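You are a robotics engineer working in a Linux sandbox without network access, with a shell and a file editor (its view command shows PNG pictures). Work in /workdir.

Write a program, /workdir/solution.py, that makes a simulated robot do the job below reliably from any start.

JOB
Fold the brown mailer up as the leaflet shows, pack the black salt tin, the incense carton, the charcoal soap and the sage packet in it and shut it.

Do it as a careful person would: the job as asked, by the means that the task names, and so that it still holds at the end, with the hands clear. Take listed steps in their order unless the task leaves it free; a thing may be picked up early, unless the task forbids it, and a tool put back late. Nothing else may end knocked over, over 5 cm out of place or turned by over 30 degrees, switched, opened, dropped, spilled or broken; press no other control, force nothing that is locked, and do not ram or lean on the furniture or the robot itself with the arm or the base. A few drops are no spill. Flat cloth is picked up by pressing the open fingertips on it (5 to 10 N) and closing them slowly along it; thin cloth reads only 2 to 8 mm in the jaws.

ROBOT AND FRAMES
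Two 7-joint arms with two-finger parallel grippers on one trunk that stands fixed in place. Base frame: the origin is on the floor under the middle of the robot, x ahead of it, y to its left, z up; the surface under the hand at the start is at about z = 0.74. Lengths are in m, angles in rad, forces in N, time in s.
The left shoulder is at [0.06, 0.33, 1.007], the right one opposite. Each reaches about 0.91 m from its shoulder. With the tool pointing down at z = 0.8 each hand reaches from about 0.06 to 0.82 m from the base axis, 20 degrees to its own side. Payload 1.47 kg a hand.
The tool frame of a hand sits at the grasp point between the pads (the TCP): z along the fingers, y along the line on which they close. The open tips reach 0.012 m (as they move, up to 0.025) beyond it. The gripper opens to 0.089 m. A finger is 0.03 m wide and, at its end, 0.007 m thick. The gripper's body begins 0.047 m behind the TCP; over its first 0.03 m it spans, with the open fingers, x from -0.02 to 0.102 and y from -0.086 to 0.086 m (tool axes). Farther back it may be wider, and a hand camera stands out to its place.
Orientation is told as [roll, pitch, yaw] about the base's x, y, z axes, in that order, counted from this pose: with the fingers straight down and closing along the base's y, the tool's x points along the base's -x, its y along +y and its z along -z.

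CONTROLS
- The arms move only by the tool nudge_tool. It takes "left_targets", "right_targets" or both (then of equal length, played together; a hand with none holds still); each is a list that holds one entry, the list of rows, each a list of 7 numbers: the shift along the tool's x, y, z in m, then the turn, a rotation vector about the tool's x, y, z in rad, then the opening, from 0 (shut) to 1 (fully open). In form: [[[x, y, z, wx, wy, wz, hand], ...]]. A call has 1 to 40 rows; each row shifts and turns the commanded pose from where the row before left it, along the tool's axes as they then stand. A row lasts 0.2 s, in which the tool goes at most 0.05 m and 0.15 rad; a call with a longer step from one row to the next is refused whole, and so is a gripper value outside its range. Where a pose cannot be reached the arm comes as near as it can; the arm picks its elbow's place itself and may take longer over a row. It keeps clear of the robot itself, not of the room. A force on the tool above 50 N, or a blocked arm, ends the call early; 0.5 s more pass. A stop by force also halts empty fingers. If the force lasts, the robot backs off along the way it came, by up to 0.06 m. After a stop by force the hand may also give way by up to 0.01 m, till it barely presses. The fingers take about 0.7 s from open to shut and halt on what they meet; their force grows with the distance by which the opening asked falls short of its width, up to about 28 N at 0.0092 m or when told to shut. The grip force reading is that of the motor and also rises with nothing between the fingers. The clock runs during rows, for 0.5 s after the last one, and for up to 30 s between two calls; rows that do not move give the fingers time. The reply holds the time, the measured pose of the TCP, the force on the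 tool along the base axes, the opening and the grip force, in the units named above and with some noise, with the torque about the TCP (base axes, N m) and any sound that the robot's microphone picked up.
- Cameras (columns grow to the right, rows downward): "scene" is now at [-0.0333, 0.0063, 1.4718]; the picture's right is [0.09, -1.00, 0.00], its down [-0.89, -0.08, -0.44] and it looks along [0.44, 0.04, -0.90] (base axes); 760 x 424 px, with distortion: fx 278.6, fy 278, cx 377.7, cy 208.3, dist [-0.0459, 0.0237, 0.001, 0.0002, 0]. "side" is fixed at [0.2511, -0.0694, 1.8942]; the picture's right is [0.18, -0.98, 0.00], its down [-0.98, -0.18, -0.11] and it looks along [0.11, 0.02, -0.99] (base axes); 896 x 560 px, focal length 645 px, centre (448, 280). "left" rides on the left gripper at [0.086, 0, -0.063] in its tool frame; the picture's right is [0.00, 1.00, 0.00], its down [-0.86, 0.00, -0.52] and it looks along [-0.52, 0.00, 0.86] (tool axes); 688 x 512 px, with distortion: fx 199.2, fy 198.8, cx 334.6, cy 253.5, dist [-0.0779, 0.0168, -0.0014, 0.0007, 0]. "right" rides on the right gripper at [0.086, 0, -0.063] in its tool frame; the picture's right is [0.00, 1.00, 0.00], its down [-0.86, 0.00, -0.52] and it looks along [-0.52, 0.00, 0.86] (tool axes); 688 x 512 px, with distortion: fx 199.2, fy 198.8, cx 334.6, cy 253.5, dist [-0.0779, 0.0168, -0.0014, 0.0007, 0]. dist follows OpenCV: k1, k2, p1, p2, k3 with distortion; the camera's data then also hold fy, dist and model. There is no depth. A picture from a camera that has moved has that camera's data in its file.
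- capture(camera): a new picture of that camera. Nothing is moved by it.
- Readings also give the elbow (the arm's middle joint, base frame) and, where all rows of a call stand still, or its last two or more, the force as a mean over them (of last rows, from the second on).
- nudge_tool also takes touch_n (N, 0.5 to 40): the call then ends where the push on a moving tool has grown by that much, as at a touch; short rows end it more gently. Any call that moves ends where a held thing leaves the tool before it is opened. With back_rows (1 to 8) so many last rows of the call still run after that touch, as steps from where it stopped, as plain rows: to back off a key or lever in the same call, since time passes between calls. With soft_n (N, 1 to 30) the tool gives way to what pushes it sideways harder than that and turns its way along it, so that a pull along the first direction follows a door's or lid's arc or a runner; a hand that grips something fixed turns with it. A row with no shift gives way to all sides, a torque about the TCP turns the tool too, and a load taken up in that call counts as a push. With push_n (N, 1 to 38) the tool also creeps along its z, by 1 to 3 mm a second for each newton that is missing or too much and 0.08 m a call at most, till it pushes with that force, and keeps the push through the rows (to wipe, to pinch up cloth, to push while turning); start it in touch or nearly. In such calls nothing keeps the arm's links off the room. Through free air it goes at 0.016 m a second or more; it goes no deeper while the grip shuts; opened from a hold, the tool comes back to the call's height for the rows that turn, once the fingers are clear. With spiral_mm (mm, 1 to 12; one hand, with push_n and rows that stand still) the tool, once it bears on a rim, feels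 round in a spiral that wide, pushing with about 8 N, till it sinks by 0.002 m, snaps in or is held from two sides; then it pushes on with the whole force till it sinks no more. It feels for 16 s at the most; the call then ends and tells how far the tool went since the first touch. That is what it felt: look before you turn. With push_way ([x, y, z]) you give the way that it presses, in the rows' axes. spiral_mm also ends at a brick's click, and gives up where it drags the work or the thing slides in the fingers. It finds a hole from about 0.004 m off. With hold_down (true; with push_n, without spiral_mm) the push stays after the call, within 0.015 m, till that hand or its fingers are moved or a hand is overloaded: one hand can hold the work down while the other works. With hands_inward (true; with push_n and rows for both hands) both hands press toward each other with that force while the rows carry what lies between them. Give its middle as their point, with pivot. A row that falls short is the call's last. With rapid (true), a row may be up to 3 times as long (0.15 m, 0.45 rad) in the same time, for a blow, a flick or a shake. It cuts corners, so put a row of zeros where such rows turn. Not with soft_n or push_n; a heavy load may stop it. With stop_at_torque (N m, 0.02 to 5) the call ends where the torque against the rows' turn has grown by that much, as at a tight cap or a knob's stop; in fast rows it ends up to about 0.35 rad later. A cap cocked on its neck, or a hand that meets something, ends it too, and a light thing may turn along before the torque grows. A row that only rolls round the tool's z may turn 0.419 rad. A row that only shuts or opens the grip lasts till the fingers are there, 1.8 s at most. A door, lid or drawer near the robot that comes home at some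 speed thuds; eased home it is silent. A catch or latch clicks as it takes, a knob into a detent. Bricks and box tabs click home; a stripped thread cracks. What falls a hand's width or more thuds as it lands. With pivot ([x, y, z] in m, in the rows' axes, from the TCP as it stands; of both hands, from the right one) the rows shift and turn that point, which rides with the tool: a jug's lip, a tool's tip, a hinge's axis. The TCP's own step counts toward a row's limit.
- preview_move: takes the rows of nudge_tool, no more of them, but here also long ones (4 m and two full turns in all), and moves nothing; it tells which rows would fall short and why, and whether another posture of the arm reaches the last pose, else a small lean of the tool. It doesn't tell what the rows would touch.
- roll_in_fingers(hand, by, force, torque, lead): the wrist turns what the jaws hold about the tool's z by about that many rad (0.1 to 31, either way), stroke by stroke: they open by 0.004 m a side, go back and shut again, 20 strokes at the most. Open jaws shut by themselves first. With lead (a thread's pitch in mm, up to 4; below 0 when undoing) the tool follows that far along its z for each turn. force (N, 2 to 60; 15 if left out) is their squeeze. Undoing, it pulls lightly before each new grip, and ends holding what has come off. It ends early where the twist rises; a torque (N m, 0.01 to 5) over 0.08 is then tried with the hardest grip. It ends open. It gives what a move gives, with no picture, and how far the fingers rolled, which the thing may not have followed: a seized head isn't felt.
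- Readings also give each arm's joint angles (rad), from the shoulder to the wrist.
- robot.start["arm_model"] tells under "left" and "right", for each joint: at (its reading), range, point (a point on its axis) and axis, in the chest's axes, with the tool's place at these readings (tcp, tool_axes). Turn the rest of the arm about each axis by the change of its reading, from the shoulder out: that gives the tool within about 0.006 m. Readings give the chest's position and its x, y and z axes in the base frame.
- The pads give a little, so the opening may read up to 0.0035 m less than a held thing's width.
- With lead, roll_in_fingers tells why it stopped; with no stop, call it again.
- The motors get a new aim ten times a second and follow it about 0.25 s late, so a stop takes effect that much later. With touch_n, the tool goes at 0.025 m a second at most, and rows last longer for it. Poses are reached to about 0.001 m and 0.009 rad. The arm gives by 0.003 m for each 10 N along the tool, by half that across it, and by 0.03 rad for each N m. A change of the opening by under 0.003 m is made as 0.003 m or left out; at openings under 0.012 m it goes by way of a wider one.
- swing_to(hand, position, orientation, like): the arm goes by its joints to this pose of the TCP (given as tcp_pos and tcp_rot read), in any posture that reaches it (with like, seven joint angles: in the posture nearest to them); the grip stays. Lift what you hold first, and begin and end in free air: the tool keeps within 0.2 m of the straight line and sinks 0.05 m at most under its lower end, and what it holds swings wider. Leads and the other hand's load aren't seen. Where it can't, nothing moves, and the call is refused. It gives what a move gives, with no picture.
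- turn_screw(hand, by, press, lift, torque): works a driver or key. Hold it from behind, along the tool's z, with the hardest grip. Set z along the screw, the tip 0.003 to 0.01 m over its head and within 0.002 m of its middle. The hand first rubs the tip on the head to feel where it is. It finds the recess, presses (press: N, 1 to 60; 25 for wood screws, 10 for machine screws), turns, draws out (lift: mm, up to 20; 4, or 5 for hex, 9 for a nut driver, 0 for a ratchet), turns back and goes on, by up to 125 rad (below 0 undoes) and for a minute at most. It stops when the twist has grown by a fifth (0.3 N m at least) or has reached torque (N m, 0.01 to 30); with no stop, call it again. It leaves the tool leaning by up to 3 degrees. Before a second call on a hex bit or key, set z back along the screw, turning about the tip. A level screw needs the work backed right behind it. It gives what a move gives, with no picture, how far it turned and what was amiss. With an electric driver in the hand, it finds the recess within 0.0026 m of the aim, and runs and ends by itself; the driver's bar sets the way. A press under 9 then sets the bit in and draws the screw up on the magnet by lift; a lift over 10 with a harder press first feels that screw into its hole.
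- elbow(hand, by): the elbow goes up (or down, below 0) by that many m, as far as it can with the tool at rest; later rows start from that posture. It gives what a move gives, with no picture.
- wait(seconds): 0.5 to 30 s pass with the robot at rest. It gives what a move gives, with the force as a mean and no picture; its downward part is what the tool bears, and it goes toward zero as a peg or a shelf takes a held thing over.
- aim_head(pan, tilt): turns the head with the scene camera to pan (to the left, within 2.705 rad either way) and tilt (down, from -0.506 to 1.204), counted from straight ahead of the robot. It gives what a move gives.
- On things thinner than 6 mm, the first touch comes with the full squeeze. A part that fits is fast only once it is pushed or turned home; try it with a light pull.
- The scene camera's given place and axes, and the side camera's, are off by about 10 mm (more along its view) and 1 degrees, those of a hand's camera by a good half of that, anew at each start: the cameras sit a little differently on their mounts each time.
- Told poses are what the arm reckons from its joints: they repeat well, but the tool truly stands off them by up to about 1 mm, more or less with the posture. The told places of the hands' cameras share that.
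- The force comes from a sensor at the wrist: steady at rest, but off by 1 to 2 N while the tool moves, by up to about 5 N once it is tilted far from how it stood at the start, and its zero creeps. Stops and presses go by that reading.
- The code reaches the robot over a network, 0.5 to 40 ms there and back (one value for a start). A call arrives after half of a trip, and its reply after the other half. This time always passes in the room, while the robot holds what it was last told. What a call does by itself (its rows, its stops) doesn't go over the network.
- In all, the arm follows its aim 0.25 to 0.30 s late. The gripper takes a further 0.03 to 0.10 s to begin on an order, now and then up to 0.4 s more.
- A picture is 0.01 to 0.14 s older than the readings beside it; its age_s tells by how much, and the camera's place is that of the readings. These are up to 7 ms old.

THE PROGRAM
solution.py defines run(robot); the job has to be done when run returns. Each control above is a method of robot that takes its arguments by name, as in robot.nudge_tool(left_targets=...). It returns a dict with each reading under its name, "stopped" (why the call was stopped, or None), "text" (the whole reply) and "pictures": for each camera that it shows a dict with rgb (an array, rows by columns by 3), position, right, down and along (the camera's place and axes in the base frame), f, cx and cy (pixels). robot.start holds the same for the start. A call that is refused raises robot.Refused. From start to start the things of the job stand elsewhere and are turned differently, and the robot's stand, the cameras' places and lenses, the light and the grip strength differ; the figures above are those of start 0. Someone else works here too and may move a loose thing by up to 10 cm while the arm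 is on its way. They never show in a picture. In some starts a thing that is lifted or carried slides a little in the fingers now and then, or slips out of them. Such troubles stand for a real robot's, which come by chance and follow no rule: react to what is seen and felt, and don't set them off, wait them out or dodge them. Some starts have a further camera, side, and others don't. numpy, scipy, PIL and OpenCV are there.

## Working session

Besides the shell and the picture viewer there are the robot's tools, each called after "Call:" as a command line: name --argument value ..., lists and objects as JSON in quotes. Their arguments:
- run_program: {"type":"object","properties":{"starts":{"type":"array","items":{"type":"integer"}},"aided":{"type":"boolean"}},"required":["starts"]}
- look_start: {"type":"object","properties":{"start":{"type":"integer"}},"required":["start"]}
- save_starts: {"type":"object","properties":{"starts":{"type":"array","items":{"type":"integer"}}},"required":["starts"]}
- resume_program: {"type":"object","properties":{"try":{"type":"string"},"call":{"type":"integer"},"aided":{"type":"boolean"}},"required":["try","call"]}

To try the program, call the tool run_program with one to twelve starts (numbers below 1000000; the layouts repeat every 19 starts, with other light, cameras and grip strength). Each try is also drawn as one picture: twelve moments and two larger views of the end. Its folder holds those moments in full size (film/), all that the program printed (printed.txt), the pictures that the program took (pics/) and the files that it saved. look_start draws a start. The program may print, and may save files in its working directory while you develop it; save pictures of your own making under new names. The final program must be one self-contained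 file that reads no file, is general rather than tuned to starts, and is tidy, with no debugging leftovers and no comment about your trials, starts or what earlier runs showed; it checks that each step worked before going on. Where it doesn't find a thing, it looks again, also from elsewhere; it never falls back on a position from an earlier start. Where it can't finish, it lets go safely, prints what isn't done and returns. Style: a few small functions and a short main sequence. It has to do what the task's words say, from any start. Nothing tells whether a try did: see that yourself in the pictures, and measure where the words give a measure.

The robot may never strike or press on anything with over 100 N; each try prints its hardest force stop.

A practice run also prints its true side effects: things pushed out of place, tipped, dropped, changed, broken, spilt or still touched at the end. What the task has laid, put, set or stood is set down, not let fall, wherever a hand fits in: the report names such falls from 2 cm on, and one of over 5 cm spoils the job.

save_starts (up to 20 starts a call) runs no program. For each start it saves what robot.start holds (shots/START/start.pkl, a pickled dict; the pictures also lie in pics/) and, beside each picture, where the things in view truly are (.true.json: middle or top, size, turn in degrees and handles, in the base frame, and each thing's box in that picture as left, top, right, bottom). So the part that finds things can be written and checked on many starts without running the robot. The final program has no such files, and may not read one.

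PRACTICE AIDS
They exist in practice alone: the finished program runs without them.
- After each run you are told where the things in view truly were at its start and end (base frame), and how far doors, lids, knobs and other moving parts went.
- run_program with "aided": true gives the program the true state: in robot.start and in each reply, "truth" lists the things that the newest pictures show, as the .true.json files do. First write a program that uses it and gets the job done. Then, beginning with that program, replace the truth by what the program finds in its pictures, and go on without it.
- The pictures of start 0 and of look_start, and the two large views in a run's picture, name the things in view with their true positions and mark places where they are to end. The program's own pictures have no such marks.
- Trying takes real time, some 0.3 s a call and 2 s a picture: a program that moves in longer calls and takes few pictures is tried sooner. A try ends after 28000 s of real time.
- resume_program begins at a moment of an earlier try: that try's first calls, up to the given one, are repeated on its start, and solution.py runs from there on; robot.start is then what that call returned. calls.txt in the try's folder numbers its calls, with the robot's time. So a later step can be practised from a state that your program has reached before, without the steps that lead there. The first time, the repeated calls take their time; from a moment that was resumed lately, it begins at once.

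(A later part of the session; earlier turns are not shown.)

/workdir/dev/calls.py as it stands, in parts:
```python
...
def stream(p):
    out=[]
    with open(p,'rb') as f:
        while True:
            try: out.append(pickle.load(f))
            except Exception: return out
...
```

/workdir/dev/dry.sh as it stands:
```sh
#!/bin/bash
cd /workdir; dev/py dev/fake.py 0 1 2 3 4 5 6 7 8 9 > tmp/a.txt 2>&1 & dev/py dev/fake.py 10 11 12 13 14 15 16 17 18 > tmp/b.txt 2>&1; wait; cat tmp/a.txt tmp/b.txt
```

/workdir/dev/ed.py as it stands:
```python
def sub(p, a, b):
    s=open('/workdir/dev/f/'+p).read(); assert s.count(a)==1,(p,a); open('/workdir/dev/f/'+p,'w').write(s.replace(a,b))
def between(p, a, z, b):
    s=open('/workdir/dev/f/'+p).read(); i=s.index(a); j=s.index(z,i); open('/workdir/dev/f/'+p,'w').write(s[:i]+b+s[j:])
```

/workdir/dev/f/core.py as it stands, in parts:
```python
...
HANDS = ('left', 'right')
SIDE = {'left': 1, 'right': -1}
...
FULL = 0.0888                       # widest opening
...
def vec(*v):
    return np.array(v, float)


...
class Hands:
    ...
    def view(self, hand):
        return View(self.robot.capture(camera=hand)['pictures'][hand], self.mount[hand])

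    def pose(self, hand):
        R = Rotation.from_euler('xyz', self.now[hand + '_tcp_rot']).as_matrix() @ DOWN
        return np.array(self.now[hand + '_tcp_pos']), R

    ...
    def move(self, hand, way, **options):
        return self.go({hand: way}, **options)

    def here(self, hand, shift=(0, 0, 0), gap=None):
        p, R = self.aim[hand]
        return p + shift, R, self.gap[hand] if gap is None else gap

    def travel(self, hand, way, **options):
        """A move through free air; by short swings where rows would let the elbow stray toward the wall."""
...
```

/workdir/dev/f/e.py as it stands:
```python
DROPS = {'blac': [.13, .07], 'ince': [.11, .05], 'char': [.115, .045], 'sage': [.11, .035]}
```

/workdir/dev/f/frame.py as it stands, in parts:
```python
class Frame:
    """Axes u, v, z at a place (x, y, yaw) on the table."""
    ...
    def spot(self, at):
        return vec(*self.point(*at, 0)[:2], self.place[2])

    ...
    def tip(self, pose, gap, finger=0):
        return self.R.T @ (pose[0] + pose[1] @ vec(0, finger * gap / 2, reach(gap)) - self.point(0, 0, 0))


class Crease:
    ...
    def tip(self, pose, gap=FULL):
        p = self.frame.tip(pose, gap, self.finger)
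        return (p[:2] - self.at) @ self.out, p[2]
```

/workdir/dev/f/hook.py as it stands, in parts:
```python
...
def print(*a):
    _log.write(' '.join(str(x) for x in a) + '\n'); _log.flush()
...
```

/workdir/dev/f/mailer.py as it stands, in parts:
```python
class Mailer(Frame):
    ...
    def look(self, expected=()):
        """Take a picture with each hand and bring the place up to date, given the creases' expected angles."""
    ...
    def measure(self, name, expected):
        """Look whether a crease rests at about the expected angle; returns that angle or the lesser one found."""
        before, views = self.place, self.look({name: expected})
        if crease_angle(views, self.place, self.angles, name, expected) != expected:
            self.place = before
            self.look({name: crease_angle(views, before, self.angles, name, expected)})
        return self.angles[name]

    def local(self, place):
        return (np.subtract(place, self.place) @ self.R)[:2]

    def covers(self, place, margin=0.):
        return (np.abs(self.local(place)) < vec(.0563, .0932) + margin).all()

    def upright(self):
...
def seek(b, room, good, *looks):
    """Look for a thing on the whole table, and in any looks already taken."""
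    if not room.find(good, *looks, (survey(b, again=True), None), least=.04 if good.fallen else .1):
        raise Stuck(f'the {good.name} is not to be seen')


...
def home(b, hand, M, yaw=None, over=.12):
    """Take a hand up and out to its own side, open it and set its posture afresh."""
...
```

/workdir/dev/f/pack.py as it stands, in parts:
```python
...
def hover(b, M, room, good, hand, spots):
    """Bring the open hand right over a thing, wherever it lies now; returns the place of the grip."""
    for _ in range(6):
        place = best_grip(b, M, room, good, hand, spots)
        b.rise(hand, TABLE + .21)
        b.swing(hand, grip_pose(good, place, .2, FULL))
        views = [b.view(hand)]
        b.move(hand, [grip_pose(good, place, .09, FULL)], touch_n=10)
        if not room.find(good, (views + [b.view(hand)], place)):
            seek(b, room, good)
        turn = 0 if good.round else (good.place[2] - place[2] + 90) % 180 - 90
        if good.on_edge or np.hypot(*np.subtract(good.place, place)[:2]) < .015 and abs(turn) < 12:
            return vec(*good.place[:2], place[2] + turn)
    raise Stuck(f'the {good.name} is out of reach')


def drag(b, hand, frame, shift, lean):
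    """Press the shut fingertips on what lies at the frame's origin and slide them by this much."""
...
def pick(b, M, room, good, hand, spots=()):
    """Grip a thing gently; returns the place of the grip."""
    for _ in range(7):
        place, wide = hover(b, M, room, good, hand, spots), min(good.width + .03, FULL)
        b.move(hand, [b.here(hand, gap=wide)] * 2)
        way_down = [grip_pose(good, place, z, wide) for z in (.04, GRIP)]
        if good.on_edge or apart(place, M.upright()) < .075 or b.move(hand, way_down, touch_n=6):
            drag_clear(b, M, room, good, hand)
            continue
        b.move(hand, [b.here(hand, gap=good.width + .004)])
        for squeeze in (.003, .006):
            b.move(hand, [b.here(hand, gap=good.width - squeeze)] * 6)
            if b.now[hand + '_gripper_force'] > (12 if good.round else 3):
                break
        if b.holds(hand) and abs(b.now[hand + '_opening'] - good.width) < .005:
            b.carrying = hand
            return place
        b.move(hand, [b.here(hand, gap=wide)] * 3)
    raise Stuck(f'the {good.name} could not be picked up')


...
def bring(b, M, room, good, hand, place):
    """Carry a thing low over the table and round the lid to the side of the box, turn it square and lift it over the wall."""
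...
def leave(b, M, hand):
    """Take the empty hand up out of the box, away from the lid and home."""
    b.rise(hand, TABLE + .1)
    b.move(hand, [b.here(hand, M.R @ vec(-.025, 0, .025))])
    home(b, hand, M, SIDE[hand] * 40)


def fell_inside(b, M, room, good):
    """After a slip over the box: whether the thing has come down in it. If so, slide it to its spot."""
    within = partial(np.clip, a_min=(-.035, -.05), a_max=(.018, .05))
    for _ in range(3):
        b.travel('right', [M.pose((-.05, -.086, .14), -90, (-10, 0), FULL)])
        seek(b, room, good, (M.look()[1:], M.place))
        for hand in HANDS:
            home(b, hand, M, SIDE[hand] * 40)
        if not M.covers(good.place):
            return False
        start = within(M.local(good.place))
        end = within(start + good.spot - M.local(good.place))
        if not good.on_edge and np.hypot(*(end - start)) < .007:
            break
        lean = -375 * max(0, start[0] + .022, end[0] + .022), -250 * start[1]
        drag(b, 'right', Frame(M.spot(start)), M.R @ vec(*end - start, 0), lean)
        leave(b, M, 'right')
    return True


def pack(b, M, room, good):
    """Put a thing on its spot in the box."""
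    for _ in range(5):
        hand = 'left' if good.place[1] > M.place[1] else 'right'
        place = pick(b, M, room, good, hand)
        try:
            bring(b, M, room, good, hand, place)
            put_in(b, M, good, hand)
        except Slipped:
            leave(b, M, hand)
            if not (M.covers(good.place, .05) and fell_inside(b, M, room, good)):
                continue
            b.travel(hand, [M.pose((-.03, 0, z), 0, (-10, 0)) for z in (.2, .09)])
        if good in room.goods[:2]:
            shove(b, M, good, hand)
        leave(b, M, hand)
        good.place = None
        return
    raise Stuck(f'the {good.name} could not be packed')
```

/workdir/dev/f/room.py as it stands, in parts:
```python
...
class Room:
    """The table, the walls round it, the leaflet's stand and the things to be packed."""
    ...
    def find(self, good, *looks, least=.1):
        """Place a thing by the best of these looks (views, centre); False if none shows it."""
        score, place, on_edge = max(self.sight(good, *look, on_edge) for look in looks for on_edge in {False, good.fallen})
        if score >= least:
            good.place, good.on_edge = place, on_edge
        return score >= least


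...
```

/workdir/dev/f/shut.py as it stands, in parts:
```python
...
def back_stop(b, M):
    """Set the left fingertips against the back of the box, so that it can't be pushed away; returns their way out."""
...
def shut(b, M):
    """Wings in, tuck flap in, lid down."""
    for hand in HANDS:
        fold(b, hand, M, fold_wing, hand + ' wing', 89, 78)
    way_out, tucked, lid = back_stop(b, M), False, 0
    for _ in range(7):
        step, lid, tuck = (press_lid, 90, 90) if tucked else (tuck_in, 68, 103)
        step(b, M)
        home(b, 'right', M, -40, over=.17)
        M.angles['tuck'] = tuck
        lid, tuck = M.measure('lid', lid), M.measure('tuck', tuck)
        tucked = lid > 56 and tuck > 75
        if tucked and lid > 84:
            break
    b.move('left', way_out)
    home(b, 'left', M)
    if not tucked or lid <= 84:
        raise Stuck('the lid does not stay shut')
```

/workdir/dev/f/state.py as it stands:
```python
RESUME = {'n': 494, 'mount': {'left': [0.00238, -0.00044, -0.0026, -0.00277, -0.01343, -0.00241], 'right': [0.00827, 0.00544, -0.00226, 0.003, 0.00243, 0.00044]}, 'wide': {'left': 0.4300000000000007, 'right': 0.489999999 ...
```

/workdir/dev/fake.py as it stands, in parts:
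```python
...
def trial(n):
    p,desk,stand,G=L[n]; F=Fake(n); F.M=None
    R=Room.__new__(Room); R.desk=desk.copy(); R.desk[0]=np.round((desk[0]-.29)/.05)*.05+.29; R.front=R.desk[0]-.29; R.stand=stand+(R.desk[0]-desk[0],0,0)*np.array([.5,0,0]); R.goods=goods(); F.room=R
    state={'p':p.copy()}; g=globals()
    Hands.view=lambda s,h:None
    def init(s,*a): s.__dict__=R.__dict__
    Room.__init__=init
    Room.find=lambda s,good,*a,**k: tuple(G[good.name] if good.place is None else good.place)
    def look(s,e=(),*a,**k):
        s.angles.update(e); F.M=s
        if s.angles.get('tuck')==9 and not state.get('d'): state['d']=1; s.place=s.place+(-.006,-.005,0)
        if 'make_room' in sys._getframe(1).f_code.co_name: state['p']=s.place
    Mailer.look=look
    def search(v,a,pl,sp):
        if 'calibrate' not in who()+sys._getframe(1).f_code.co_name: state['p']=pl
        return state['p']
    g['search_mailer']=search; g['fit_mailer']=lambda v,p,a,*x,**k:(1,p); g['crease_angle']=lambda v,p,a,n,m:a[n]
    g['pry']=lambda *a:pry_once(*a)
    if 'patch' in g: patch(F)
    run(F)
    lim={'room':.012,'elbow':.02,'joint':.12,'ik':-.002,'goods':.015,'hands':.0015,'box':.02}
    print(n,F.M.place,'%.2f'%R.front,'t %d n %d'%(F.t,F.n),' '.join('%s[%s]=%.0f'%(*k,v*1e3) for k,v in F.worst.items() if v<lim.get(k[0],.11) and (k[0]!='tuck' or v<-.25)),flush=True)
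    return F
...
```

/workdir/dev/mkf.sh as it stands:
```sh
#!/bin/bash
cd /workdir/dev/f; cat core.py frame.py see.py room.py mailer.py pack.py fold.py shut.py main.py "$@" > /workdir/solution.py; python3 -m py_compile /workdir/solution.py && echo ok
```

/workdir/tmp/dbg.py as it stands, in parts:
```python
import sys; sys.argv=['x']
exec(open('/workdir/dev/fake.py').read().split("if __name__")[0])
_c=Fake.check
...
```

View /workdir/tmp/v.png

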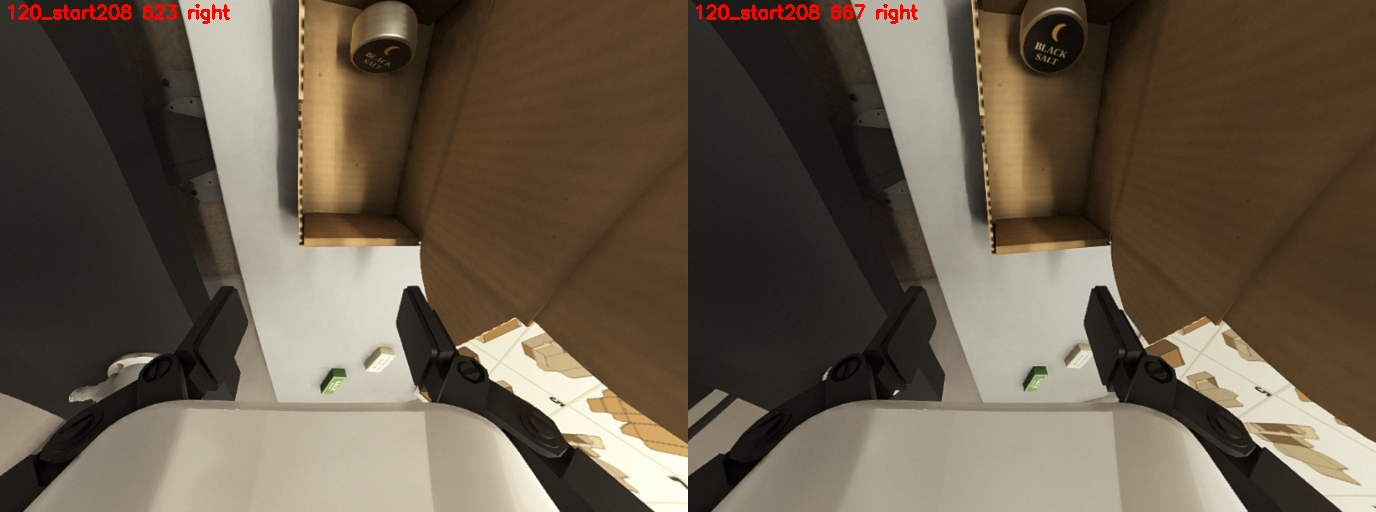

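```bash
cd /workdir && dev/py - <<'E'
from ed import *
sub('pack.py','''        if not room.find(good, (views + [b.view(hand)], place)):
            seek(b, room, good)
''','''        if not room.find(good, (views + [b.view(hand)], place)):
            seek(b, room, good)
            continue
''')
sub('pack.py','''        b.move(hand, [b.here(hand, gap=wide)] * 2)
        way_down''','''        if M.contains(place):
            raise Slipped
        b.move(hand, [b.here(hand, gap=wide)] * 2)
        way_down''')
sub('mailer.py','''    def covers(self, place, margin=0.):
        return (np.abs(self.local(place)) < vec(.0563, .0932) + margin).all()
''','''    def contains(self, place, margin=.008):
        return 'front' in self.angles and (np.abs(self.local(place)) < vec(.0563, .0932) + margin).all()
''')
between('pack.py','def fell_inside(','def pack(', '''def fell_inside(b, M, room, good):
    """After a slip over the box: whether the thing has come down in it. If so, slide it to its spot."""
    for _ in range(3):
        b.travel('right', [M.pose((-.05, -.045, .15), -90, (-10, 0), FULL)])
        seek(b, room, good, (M.look()[1:], M.place))
        for hand in HANDS:
            home(b, hand, M, SIDE[hand] * 40)
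        if not M.contains(good.place):
            return False
        within = partial(np.clip, a_min=(-.035, -.065), a_max=(.018, .065))
        start = within(M.local(good.place))
        end = within(start + good.spot - M.local(good.place))
        if not good.on_edge and np.hypot(*(end - start)) < .007:
            break
        lean = -375 * max(0, start[0] + .022, end[0] + .022), -5000 * start[1] * abs(start[1])
        drag(b, 'right', Frame(M.spot(start)), M.R @ vec(*end - start, 0), lean)
        leave(b, M, 'right')
    return True


''')
sub('pack.py','''        place = pick(b, M, room, good, hand)
        try:
            bring(b, M, room, good, hand, place)
''','''        try:
            bring(b, M, room, good, hand, pick(b, M, room, good, hand))
''')
sub('pack.py','M.covers(good.place, .05)','M.contains(good.place, .05)')
sub('drop.py','M.covers','M.contains')
E
grep -n "angles\[\|angles.update\|angles.get" dev/f/fold.py | head; echo "DROPS = {'blac': [.07], 'ince': [.11, .05], 'char': [.115, .045], 'sage': [.11, .035]}" > dev/f/e.py && dev/mkf.sh hook.py state.py drop.py e.py
```

```text
55:    if M.angles['front'] < 15:
71:    if M.angles['back'] < 15:
75:        M.angles['tuck'] = 9
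87:    M.angles['lid'] = 3
129:    if M.angles[hand + ' wall'] < 15:
138:    M.angles.update({hand + ' rim': 8, hand + ' lining': 17})
211:    M.angles.update({f'{hand} {part}': 90 for part in ('wall', 'rim', 'lining', 'front ear', 'back ear')}, front=90, back=89)
ok
```

Call:
resume_program --try "116_start208" --call 494 --aided true

```text
start 208: the program ran to its end; ended at 2324 s after 908 calls; force stops 0; side effects: or soap was dropped, not set down; or sage was dropped, not set down; charcoal soap was let fall 7 cm into its place; sage packet was let fall 5 cm into its place; picture: runs/121_start208/film.png
truly, at the start (base frame, m): brown mailer middle [0.451, -0.02, 0.741], turned 9.0 degrees; black salt tin middle [0.319, 0.408, 0.749], turned -38.0 degrees; brown mailer inside top [0.45, -0.017, 0.743], turned 9.0 degrees; incense carton middle [0.613, 0.301, 0.749], turned 115.0 degrees; charcoal soap middle [0.501, -0.288, 0.749], turned -106.0 degrees; sage packet middle [0.375, -0.418, 0.749], turned -110.0 degrees; brown mailer front wall middle [0.464, -0.107, 0.741], turned to 0.0 degrees (shut 90.0, open 0.0); brown mailer left front ear middle [0.35, -0.124, 0.741], turned to -0.0 degrees (shut 90.0, open 0.0); brown mailer right front ear middle [0.578, -0.089, 0.741], turned to -0.0 degrees (shut 90.0, open 0.0); leaflet middle [0.706, -0.364, 0.873], turned -90.0 degrees; brown mailer left lid wing middle [0.321, 0.136, 0.741], turned to 0.0 degrees (shut 90.0, open 0.0); brown mailer lid middle [0.425, 0.152, 0.741], turned to -0.0 degrees (shut 90.0, open 0.0); brown mailer left outer wall middle [0.327, -0.039, 0.741], turned to -0.0 degrees (shut 90.0, open 0.0); brown mailer left back ear middle [0.324, 0.048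, 0.741], turned to 0.0 degrees (shut 90.0, open 0.0); brown mailer back wall middle [0.438, 0.067, 0.741], turned to -0.0 degrees (shut 90.0, open 0.0); brown mailer tuck flap middle [0.412, 0.234, 0.741], turned to -0.0 degrees (shut 90.0, open 0.0)
truly, at the end (base frame, m): brown mailer middle [0.402, -0.015, 0.741], turned -86.0 degrees; black salt tin middle [0.417, 0.034, 0.752], turned 84.0 degrees; brown mailer inside top [0.406, -0.015, 0.743], turned -86.0 degrees; incense carton middle [0.424, -0.078, 0.752], turned 8.0 degrees; charcoal soap middle [0.393, -0.045, 0.761], turned 12.0 degrees; sage packet middle [0.371, -0.027, 0.77], turned -82.0 degrees; brown mailer right wall top middle [0.408, -0.105, 0.804], turned to 93.4 degrees (shut 90.0, open 0.0); brown mailer left wall top middle [0.396, 0.075, 0.804], turned to 94.2 degrees (shut 90.0, open 0.0); brown mailer right lid wing middle [0.405, -0.096, 0.793], turned to 91.5 degrees (shut 90.0, open 0.0); brown mailer left lid wing middle [0.394, 0.065, 0.793], turned to 93.1 degrees (shut 90.0, open 0.0); brown mailer right outer wall middle [0.408, -0.108, 0.773], turned to 89.6 degrees (shut 90.0, open 0.0); brown mailer left outer wall middle [0.396, 0.078, 0.773], turned to 89.6 degrees (shut 90.0, open 0.0); brown mailer right inner wall middle [0.408, -0.101, 0.773], turned to 86.0 degrees (shut 90.0, open 0.0); brown mailer left inner wall middle [0.396, 0.071, 0.773], turned to 85.1 degrees (shut 90.0, open 0.0); brown mailer lid middle [0.404, -0.015, 0.816], turned to 77.8 degrees (shut 90.0, open 0.0); brown mailer tuck flap middle [0.35, -0.019, 0.799], turned to 98.8 degrees (shut 90.0, open 0.0)
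truly, parts that move: brown mailer front wall turns from 90 (shut) to 0 (open) degrees: 0 at the start, 0 to 89.6 on the way, 88.8 at the end; brown mailer left front ear turns from 90 (shut) to 0 (open) degrees: -0 at the start, -0 to 90.1 on the way, 89.5 at the end; brown mailer right front ear turns from 90 (shut) to 0 (open) degrees: -0 at the start, -0 to 89.5 on the way, 89.5 at the end; brown mailer left lid wing turns from 90 (shut) to 0 (open) degrees: 0 at the start, -1.3 to 93.2 on the way, 93.1 at the end; brown mailer lid turns from 90 (shut) to 0 (open) degrees: -0 at the start, -0 to 78 on the way, 77.8 at the end; brown mailer left outer wall turns from 90 (shut) to 0 (open) degrees: -0 at the start, -0 to 90.4 on the way, 89.6 at the end; brown mailer left back ear turns from 90 (shut) to 0 (open) degrees: 0 at the start, 0 to 90.1 on the way, 89.5 at the end; brown mailer back wall turns from 90 (shut) to 0 (open) degrees: -0 at the start, -0 to 91.2 on the way, 90.3 at the end
```

```bash
cd /workdir; grep -vE "crease (.* wing 89)|held " runs/121_start208/log.txt | sed 's/  */ /g' | cut -c1-190
```

```text
498 find black salt tin e [1.7 1.8 0. ]
502 pick black salt tin left [ 0.383 0.439 40. ] 0.0484 16.6
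511 DROP left 0.07 [0.385 0.031] black [13 34 12] 74 t180
518 pack/fell_inside e[-1.1 -0.2 0.3] back=89/89 front=89/90 lr=94/90 rbe=90/90 rfe=90/90 rl=92/90 rr=88/90 rw=90/90 tuck=8/9
540 FIND black True False t180 cf 0.27 [2 0] | cE 0.22 [-11 3] | Wf 0.48 [ 1 -1] | WE 0.10 [ 4 -10]
555 dragged [15. 33.] by [ 1. -25.] yaw 1 [0.385 0.031] black [17 12 12] 74 t180
562 pack/fell_inside e[-0.1 -0.4 0.4] 
584 FIND black True False t180 cf 0.21 [ 3 -1] | cE 0.11 [-15 2] | Wf 0.50 [ 1 -1] | WE 0.09 [ 403 -165]
588 inside black salt tin True
599 PACKED [0.385 0.032] black [17 47 12] 79 t180
603 find incense carton e [-0.5 0.2 -1. ]
615 find incense carton e [-0.2 0.2 -1. ]
620 find incense carton e [0.4 0.4 1. ]
624 pick incense carton left [ 0.592 0.266 120. ] 0.0355 8.0
633 DROP left 0.11 None 
640 pack/fell_inside [0.385 0.031 1.336] 
663 FIND incen True False t0 cf 0.02 [-209 -125] | cE 0.03 [-210 -198] | Wf 0.13 [-212 -99] | WE 0.11 [-214 -104]
667 inside incense carton False
671 FIND incen True False t0 cf 0.24 [-210 -98] | cE 0.05 [-221 -88]
684 dragged [ 0. 137.] by [-18. 73.] yaw 11 [0.385 0.032] incen [-19 205 9] 9 t180
690 FIND incen True False t180 cf 0.33 [0 2] | cE 0.07 [-21 27]
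694 pick incense carton left [ 0.362 0.239 10. ] 0.0355 8.1
703 DROP left 0.05 [0.385 0.032] incen [ 7 42 31] 5 t180
710 pack/fell_inside e[-0.5 -0.5 0.5] 
732 FIND incen True False t180 cf 0.09 [7 0] | cE 0.05 [-20 12] | Wf 0.04 [ 5 -8] | WE 0.05 [-24 11]
747 dragged [14. 42.] by [ 2. -71.] yaw 1 [0.385 0.032] black [18 46 12] 80 t180; incen [10 9 22] -11 t141
754 pack/fell_inside e[-0.1 -0.7 0.4] 
776 FIND incen True True t141 cf 0.05 [ 4 -1] | cE 0.06 [-30 22] | Wf 0.04 [ 1 -2] | WE 0.02 [ 395 -151]
791 dragged [-19. 32.] by [ 35. -61.] yaw 1 [ 0.412 -0.01 ] black [18 47 12] 81 t180; incen [ 21 -14 12] -6 t180
798 pack/fell_inside e[ 0.7 -1. 0.1] ll=85/90 lid=3/0
820 FIND incen True False t180 cf 0.08 [ 3 -2] | cE 0.04 [-26 -10] | Wf 0.07 [ 1 -1] | WE 0.02 [372 -82]
835 dragged [ 18. -16.] by [ -7. -13.] yaw 3 [ 0.412 -0.01 ] black [18 46 12] 81 t180; incen [ 16 -25 12] -4 t180
839 inside incense carton True
850 PACKED [ 0.412 -0.011] black [19 48 12] 81 t180; incen [ 15 -58 12] 0 t180
854 find charcoal soap e [ 1.3 -0.8 0. ]
858 pick charcoal soap right [ 0.47 -0.36 -116. ] 0.0378 18.5
867 DROP right 0.115 [ 0.412 -0.011] charc [ -3 -151 9] -8 t180
874 pack/fell_inside e[0.5 0.2 0.1] 
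896 FIND charc True False t180 cf 0.06 [ 20 203] | cE 0.10 [55 24] | Wf 0.23 [ 1 -1] | WE 0.10 [-3 7]
900 inside charcoal soap False
904 FIND charc True False t180 cf 0.30 [0 0] | cE 0.12 [-6 8]
917 dragged [ -4. -151.] by [-41. -63.] yaw 63 None 
923 FIND charc True False t180 cf 0.33 [-24 -42] | cE 0.09 [-35 -49]
928 FIND charc True False t180 cf 0.28 [-22 -43] | cE 0.06 [ 26 -15]
932 pick charcoal soap right [ 0.395 -0.205 176. ] 0.0378 18.6
941 FIND charc True False t180 cf 0.37 [-20 -78] | cE 0.09 [-34 -79]
946 FIND charc True False t180 cf 0.35 [-20 -77] | cE 0.11 [-28 -83]
950 pick charcoal soap right [ 0.397 -0.239 350. ] 0.0378 18.1
959 DROP right 0.045 [ 0.412 -0.011] charc [ -9 -26 22] 7 t140
966 pack/fell_inside e[0.6 0.1 0.1] 
988 FIND charc True False t140 cf 0.21 [5 1] | cE 0.14 [ -7 -15] | Wf 0.13 [380 -19] | WE 0.06 [ 3 -8]
1003 dragged [ -5. -25.] by [23. 18.] yaw 3 [ 0.412 -0.011] black [19 48 12] 81 t180; incen [ 16 -60 12] 2 t180; charc [ -9 -28 22] 7 t142
1010 pack/fell_inside e[ 0.6 -0.1 0.2] 
1032 FIND charc True False t142 cf 0.22 [4 1] | cE 0.14 [-6 -8] | Wf 0.13 [1 1] | WE 0.06 [-18 4]
1047 dragged [ -6. -26.] by [24. 19.] yaw 3 [ 0.412 -0.011] black [19 48 12] 81 t180; incen [ 17 -63 12] 5 t180; charc [-10 -30 22] 8 t145
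1054 pack/fell_inside e[0.4 0.1 0.1] 
1076 FIND charc True False t145 cf 0.22 [4 0] | cE 0.14 [-2 -9] | Wf 0.14 [1 0] | WE 0.08 [ 1 -2]
1091 dragged [ -6. -30.] by [24. 23.] yaw 3 [ 0.412 -0.011] black [18 47 12] 81 t180; incen [ 18 -64 12] 4 t180; charc [-10 -30 22] 9 t145
1095 inside charcoal soap True
1102 PACKED [ 0.412 -0.011] black [18 47 12] 81 t180; incen [ 18 -64 12] 4 t180; charc [-10 -30 22] 9 t145
1106 find sage packet e [ 0.2 -0.9 0. ]
1110 pick sage packet right [ 0.375 -0.419 160. ] 0.0714 7.9
1119 DROP right 0.11 [ 0.412 -0.011] sage [ -52 -174 9] 66 t180
1126 pack/fell_inside e[ 0.9 -0.4 0.2] 
1148 FIND sage True False t180 cf 0.10 [ 34 131] | cE 0.09 [ 18 129] | Wf 0.28 [ 0 -1] | WE 0.19 [-7 1]
1152 inside sage packet False
1156 FIND sage True False t180 cf 0.23 [0 1] | cE 0.15 [-15 10]
1160 pick sage packet right [ 0.369 -0.186 338. ] 0.0718 7.8
1169 DROP right 0.035 [ 0.412 -0.011] sage [-33 -12 31] 89 t146
1176 pack/fell_inside e[ 0.3 -0.4 0.2] 
1198 FIND sage True True t146 cf 0.07 [ 43 -31] | cE 0.14 [-3 0] | Wf 0.07 [ 1 -2] | WE 0.08 [6 4]
1213 dragged [-35. -11.] by [ 5. 11.] yaw 3 [ 0.412 -0.011] black [18 47 12] 81 t180; incen [ 18 -64 12] 4 t180; charc [-11 -29 22] 9 t146; sage [-32 -11 31] -90 t146
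1220 pack/fell_inside e[-0.1 -0.2 0.1] 
1242 FIND sage True True t146 cf 0.08 [ 41 -33] | cE 0.14 [-3 1] | Wf 0.09 [ 0 -3] | WE 0.08 [-5 4]
1257 dragged [-35. -10.] by [ 4. 10.] yaw 3 [ 0.412 -0.013] black [18 48 12] 81 t180; incen [ 17 -63 12] 5 t180; charc [-11 -29 22] 9 t146; sage [-33 -10 31] -89 t146
1264 pack/fell_inside e[-0.2 -0.1 0.4] 
1286 FIND sage True True t146 cf 0.08 [ 41 -34] | cE 0.13 [-3 0] | Wf 0.09 [ 0 -3] | WE 0.08 [-4 4]
1301 dragged [-35. -10.] by [ 4. 10.] yaw 3 [ 0.412 -0.013] black [18 48 12] 81 t180; incen [ 17 -64 12] 5 t180; charc [-12 -29 22] 9 t146; sage [-33 -11 31] -89 t146
1305 inside sage packet True
1312 PACKED [ 0.412 -0.013] black [18 48 12] 81 t180; incen [ 17 -64 12] 5 t180; charc [-12 -29 22] 9 t146; sage [-33 -11 31] -89 t146
1323 shut/fold_wing/hold_wall e[0.7 0.2 0.2] rl=86/90 rr=94/90
1338 shut e[-0.4 -0. -0.6] lfe=90/90 lw=90/90 lg=93/89
1349 shut/fold_wing/hold_wall e[0.4 1. 0.2] lbe=90/90
1364 shut e[-0.6 0.3 -0.6] rg=92/89
1374 shut/tuck_in e[-0.7 -0.6 -0.3] 
1387 shut e[-2.5 -0.1 0.2] lid=64/68
1387 crease lid 68
1389 shut e[-2.7 -0.2 0.2] 
1389 crease tuck 103
1397 shut e[-2.1 0.1 0.8] lid=78/90
1397 crease lid 90
1399 shut e[-1.9 -0. 0.9] 
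1399 crease tuck 90
```

```bash
cd /workdir && dev/py - <<'E'
from calls import *
import glob
for d in sorted(glob.glob('/workdir/runs/1[012]*'))[-45:]:
    try: S=stream(d+'/calls.pk')
    except Exception: continue
    out=[]; M=None; last=None
    for c in S:
        if 'look' in c:
            M=Frame(c['place'])
            if out and last is not None and 'lid' in c['true'][1]: out.append('lid %.0f'%c['true'][1]['lid']); last=None
        elif 'press_lid' in c['who'] and (c['call']=='wait' or 'touch_n' in c['args']):
            t=M.tip(pose(c,'right'),c['right_opening']); out.append('%s z%.1f F%.1f'%(c['call'][:1],t[2]*1e3,c['right_force'][2])); last=1
    if out: print(d[14:],'; '.join(out))
E
```

```text
103_start56 n z62.4 F2.7; w z62.4 F2.6; lid 92
104_start38 n z62.8 F3.4; w z62.7 F3.2; lid 92
104_start42 n z62.6 F5.1; w z62.6 F5.4; lid 92
104_start48 n z62.8 F4.4; w z62.8 F4.4; lid 92
105_start39 n z63.4 F4.0; w z63.4 F4.0; lid 92
105_start41 n z62.8 F3.7; w z62.8 F3.7; lid 92
105_start52 n z62.6 F4.7; w z62.5 F4.8; lid 92
105_start71 n z62.5 F4.6; w z62.5 F4.7; lid 92
106_start39 n z63.7 F4.2; w z63.6 F3.9; lid 92
107_start105 n z62.2 F4.8; w z62.2 F4.7; lid 92
107_start109 n z88.3 F3.9; w z88.3 F3.9; lid 78; n z88.4 F3.8; w z88.8 F3.0; lid 78; n z88.3 F3.6; w z88.3 F3.5; lid 78; n z88.8 F2.4; w z88.6 F2.9; lid 78; n z88.5 F3.0; w z88.5 F2.9; lid 78; n z88.4 F3.4; w z88.4 F3.4; lid 78
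113_start101 n z63.1 F5.4; w z62.9 F5.2; lid 92
113_start103 n z63.0 F5.1; w z63.0 F5.0; lid 92
113_start106 n z62.5 F4.1; w z62.5 F4.4; lid 92
113_start109 n z62.8 F5.3; w z62.8 F5.4; lid 92
113_start111 n z62.8 F5.0; w z62.7 F5.1; lid 92
115_start100 n z62.9 F5.1; w z62.8 F5.4; lid 92
121_start208 n z90.0 F3.4; w z90.0 F3.3; lid 78
```

```bash
cd /workdir && grep -B1 -A3 -E "find .* None" runs/0[7-9]*/log.txt runs/1[01]*/log.txt 2>/dev/null | sed 's/runs\///; s/\/log.txt//; s/  */ /g' | cut -c1-110 | head -70; echo; cat runs/0[7-9]*/log.txt runs/1[01]*/log.txt | grep -c " find "
```

```text
070_start10- cheat
070_start10:548 find incense carton None
070_start10-548 inside incense carton None
070_start10:554 find incense carton None
070_start10:554 find incense carton None
070_start10:572 find incense carton None
--
078_start0-468 pack/fell_inside e[-0.6 -3.6 -0.5] 
078_start0:469 find incense carton None
078_start0-469 inside incense carton False
078_start0-475 find incense carton e [ 1.2 -0.6 0. ]
078_start0-480 find incense carton e [ 0.3 -0.7 0. ]
--
084_start6-516 e[ 0.2 -2.4 0.3] rbe=90/90 rfe=90/90 rl=89/90 rr=91/90 rw=90/90
084_start6:525 find incense carton None
084_start6-525 find incense carton e [ 0.4 0.2 -1. ]
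084_start6-529 pick incense carton left [ 0.6 0.369 98. ] 0.0356 5.9
084_start6-535 pack/put_in e[ 0.2 1.3 -0.7] 
--
088_start3- held charcoal soap [2.8 0.1 4.5] 0
088_start3:508 find sage packet None
088_start3-508 find sage packet e [-0.5 0.9 4. ]
088_start3-512 pick sage packet right [ 0.416 -0.382 180. ] 0.0728 12.5
088_start3-518 pack/put_in e[-0.1 -0.3 -0.4] 
--
107_start100-538 inside charcoal soap False
107_start100:544 find charcoal soap None
107_start100-562 find charcoal soap e [-0.4 0.3 0. ]
107_start100-566 find charcoal soap e [-1.3 0.9 0. ]
107_start100-577 find charcoal soap e [-1.7 0.4 0. ]
--
111_start105-526 pack/fell_inside e[ 0.7 0.9 -1.2] back=89/89 front=89/90 ll=90/90 lr=89/90 rl=89/90 rr=91/90 
111_start105:527 find black salt tin None
111_start105:545 find black salt tin None
111_start105-545 inside black salt tin True
111_start105- SHORT 546 pack/shove left [0.4 0.009 0.827] [-3.5 9. 13.5] [-0.923, -1.19, 1.581, 2.265, 1.283, 
111_start105- SHORT 547 pack/shove left [0.4 0.011 0.794] [-3.5 10. 13.6] [-0.951, -1.182, 1.681, 2.272, 1.34,
--
111_start105-577 pack/fell_inside e[ 0.8 0.8 -1.2] lfe=90/90
111_start105:578 find incense carton None
111_start105:596 find incense carton None
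111_start105-596 inside incense carton True
111_start105- SHORT 600 pack/shove left [0.402 0.03 0.783] [ -1.7 5. -69.3] [-0.951, -1.189, 1.702, 2.321, 1.3
111_start105- SHORT 601 pack left [0.402 0.03 0.783] [ 23.3 5.3 -94.3] [-0.951, -1.189, 1.702, 2.321, 1.381, 1
--
111_start105-631 pack/fell_inside e[-1.2 -0.9 -0.5] 
111_start105:632 find charcoal soap None
111_start105-650 find charcoal soap e [-0.3 -1.3 -1. ]
111_start105-650 inside charcoal soap False
111_start105-656 find charcoal soap e [-1.9 -1.1 -1. ]
--
111_start105-713 pack/fell_inside e[-1.4 -1.3 -0.5] 
111_start105:714 find charcoal soap None
--
112_start105-526 pack/fell_inside e[ 0.8 1.4 -1.2] back=89/89 front=89/90 ll=90/90 lr=89/90 rl=89/90 rr=91/90 
112_start105:527 find black salt tin None
112_start105-537 dragged [-30. 0. -30. -40. -30. 0.] [0.399, 0.036, 0.741] black [-35. 172. 9.] -6 t180; incen
112_start105-542 pack/fell_inside e[-1.4 -0.3 -0.2] lbe=90/90 lfe=90/90 lw=90/90 rw=90/90
112_start105-543 find black salt tin e [0.7 0.2 0. ]
--
112_start105-610 pack/fell_inside e[ 0.6 0.8 -0.6] 
112_start105:611 find incense carton None
112_start105-621 dragged [-30. 0. -30. -40. -30. 0.] [0.403, 0.036, 0.741] black [11. 50. 12.] 34 t180; incen 
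112_start105-626 pack/fell_inside e[-0.9 -0.4 -0.4] 
112_start105-627 find incense carton e [-0.4 0.5 -1. ]
--
112_start105-808 pack/fell_inside e[-0.2 -1. -0.6] 
112_start105:809 find sage packet None
112_start105-819 dragged [-30. 0. -30. 40. -30. 0.] [0.411, 0.05, 0.741] black [14. 60. 12.] 32 t180; incen [-
112_start105-824 pack/fell_inside e[-0.3 -0.6 0.1] 

619
```

```bash
cd /workdir && dev/py - <<'E'
from ed import *
sub('pack.py','''    for _ in range(6):
        place = best_grip''','''    for least in np.linspace(.1, .05, 6):
        place = best_grip''')
sub('pack.py','(views + [b.view(hand)], place)):','(views + [b.view(hand)], place), least=least):')
between('shut.py','    way_out, tucked, lid = back_stop','    b.move(\'left\', way_out)','''    way_out, tucked = back_stop(b, M), False
    for _ in range(7):
        step, lid, tuck = (press_lid, 90, 90) if tucked else (tuck_in, 68, 103)
        step(b, M)
        felt_down = M.tip(b.pose('right'), .03)[2] < .07
        home(b, 'right', M, -40, over=.17)
        M.angles['tuck'] = tuck
        lid, tuck = M.measure('lid', lid), M.measure('tuck', tuck)
        tucked = lid > 56 and tuck > 75
        done = tucked and felt_down and lid > 84
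        if done:
            break
''')
sub('shut.py','if not tucked or lid <= 84:','if not done:')
E
python3 - <<'E'
p='/workdir/dev/fake.py'; s=open(p).read()
s=s.replace("    Room.find=lambda s,good,*a,**k: tuple(G[good.name] if good.place is None else good.place)","    def find(s,good,*a,**k):\n        good.place=tuple(G[good.name] if good.place is None else good.place); return True\n    Room.find=find")
open(p,'w').write(s)
E
timeout 570 dev/dry.sh | cut -c1-260
```

```text
Stopped: the left ears are not in place. Not done: fold the mailer, pack the black salt tin, pack the incense carton, pack the charcoal soap, pack the sage packet, shut the mailer.
0 [0.39 0.12 0.  ] 0.20 t 456 n 280 room[survey:r]=5 j4[front_wall:l]=100 j4[front_ear:l]=22 room[back_ear:r]=7
Stopped: the left ears are not in place. Not done: fold the mailer, pack the black salt tin, pack the incense carton, pack the charcoal soap, pack the sage packet, shut the mailer.
1 [0.38 0.04 0.  ] 0.30 t 473 n 296 
Stopped: the left ears are not in place. Not done: fold the mailer, pack the black salt tin, pack the incense carton, pack the charcoal soap, pack the sage packet, shut the mailer.
2 [0.38 0.04 0.  ] 0.20 t 479 n 296 
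Stopped: the left ears are not in place. Not done: fold the mailer, pack the black salt tin, pack the incense carton, pack the charcoal soap, pack the sage packet, shut the mailer.
3 [0.38 0.03 0.  ] 0.20 t 453 n 280 
Stopped: the left ears are not in place. Not done: fold the mailer, pack the black salt tin, pack the incense carton, pack the charcoal soap, pack the sage packet, shut the mailer.
4 [0.38 0.04 0.  ] 0.30 t 483 n 299 elbow[back_ear:l]=9 elbow[back_ear/home:l]=10
Stopped: the left ears are not in place. Not done: fold the mailer, pack the black salt tin, pack the incense carton, pack the charcoal soap, pack the sage packet, shut the mailer.
5 [0.39 0.07 0.  ] 0.20 t 472 n 296 
Stopped: the left ears are not in place. Not done: fold the mailer, pack the black salt tin, pack the incense carton, pack the charcoal soap, pack the sage packet, shut the mailer.
6 [0.38 0.04 0.  ] 0.20 t 428 n 267 
Stopped: the left ears are not in place. Not done: fold the mailer, pack the black salt tin, pack the incense carton, pack the charcoal soap, pack the sage packet, shut the mailer.
7 [0.38 0.04 0.  ] 0.30 t 522 n 328 
Stopped: the left ears are not in place. Not done: fold the mailer, pack the black salt tin, pack the incense carton, pack the charcoal soap, pack the sage packet, shut the mailer.
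8 [0.37 0.02 0.  ] 0.20 t 454 n 280 j7[front_wall:l]=75
Stopped: the left ears are not in place. Not done: fold the mailer, pack the black salt tin, pack the incense carton, pack the charcoal soap, pack the sage packet, shut the mailer.
9 [0.38 0.04 0.  ] 0.20 t 449 n 280 
Stopped: the left ears are not in place. Not done: fold the mailer, pack the black salt tin, pack the incense carton, pack the charcoal soap, pack the sage packet, shut the mailer.
10 [0.38 0.04 0.  ] 0.25 t 543 n 329 room[home:l]=7 room[park/carry:l]=7 room[set_down/carry:l]=7 room[park/set_down:l]=7 tuck[front_wall/home:l]=-335 elbow[back_ear:l]=8 elbow[back_ear/home:l]=9
Stopped: the left ears are not in place. Not done: fold the mailer, pack the black salt tin, pack the incense carton, pack the charcoal soap, pack the sage packet, shut the mailer.
11 [0.38 0.04 0.  ] 0.30 t 503 n 312 
Stopped: the left ears are not in place. Not done: fold the mailer, pack the black salt tin, pack the incense carton, pack the charcoal soap, pack the sage packet, shut the mailer.
12 [0.38 0.04 0.  ] 0.30 t 473 n 296 
Stopped: the left ears are not in place. Not done: fold the mailer, pack the black salt tin, pack the incense carton, pack the charcoal soap, pack the sage packet, shut the mailer.
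13 [0.4  0.08 0.  ] 0.25 t 472 n 296 
Stopped: the left ears are not in place. Not done: fold the mailer, pack the black salt tin, pack the incense carton, pack the charcoal soap, pack the sage packet, shut the mailer.
14 [0.38 0.04 0.  ] 0.20 t 549 n 332 elbow[survey:l]=11 tuck[park/carry:l]=-639 tuck[front_wall/home:l]=-300 elbow[back_ear:l]=7 elbow[back_ear/home:l]=8
Stopped: the left ears are not in place. Not done: fold the mailer, pack the black salt tin, pack the incense carton, pack the charcoal soap, pack the sage packet, shut the mailer.
15 [0.38 0.05 0.  ] 0.25 t 500 n 312 
Stopped: the left ears are not in place. Not done: fold the mailer, pack the black salt tin, pack the incense carton, pack the charcoal soap, pack the sage packet, shut the mailer.
16 [0.4  0.08 0.  ] 0.30 t 530 n 326 
Stopped: the left ears are not in place. Not done: fold the mailer, pack the black salt tin, pack the incense carton, pack the charcoal soap, pack the sage packet, shut the mailer.
17 [0.38 0.05 0.  ] 0.25 t 446 n 280 
Stopped: the left ears are not in place. Not done: fold the mailer, pack the black salt tin, pack the incense carton, pack the charcoal soap, pack the sage packet, shut the mailer.
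18 [0.38 0.04 0.  ] 0.25 t 501 n 310 
```

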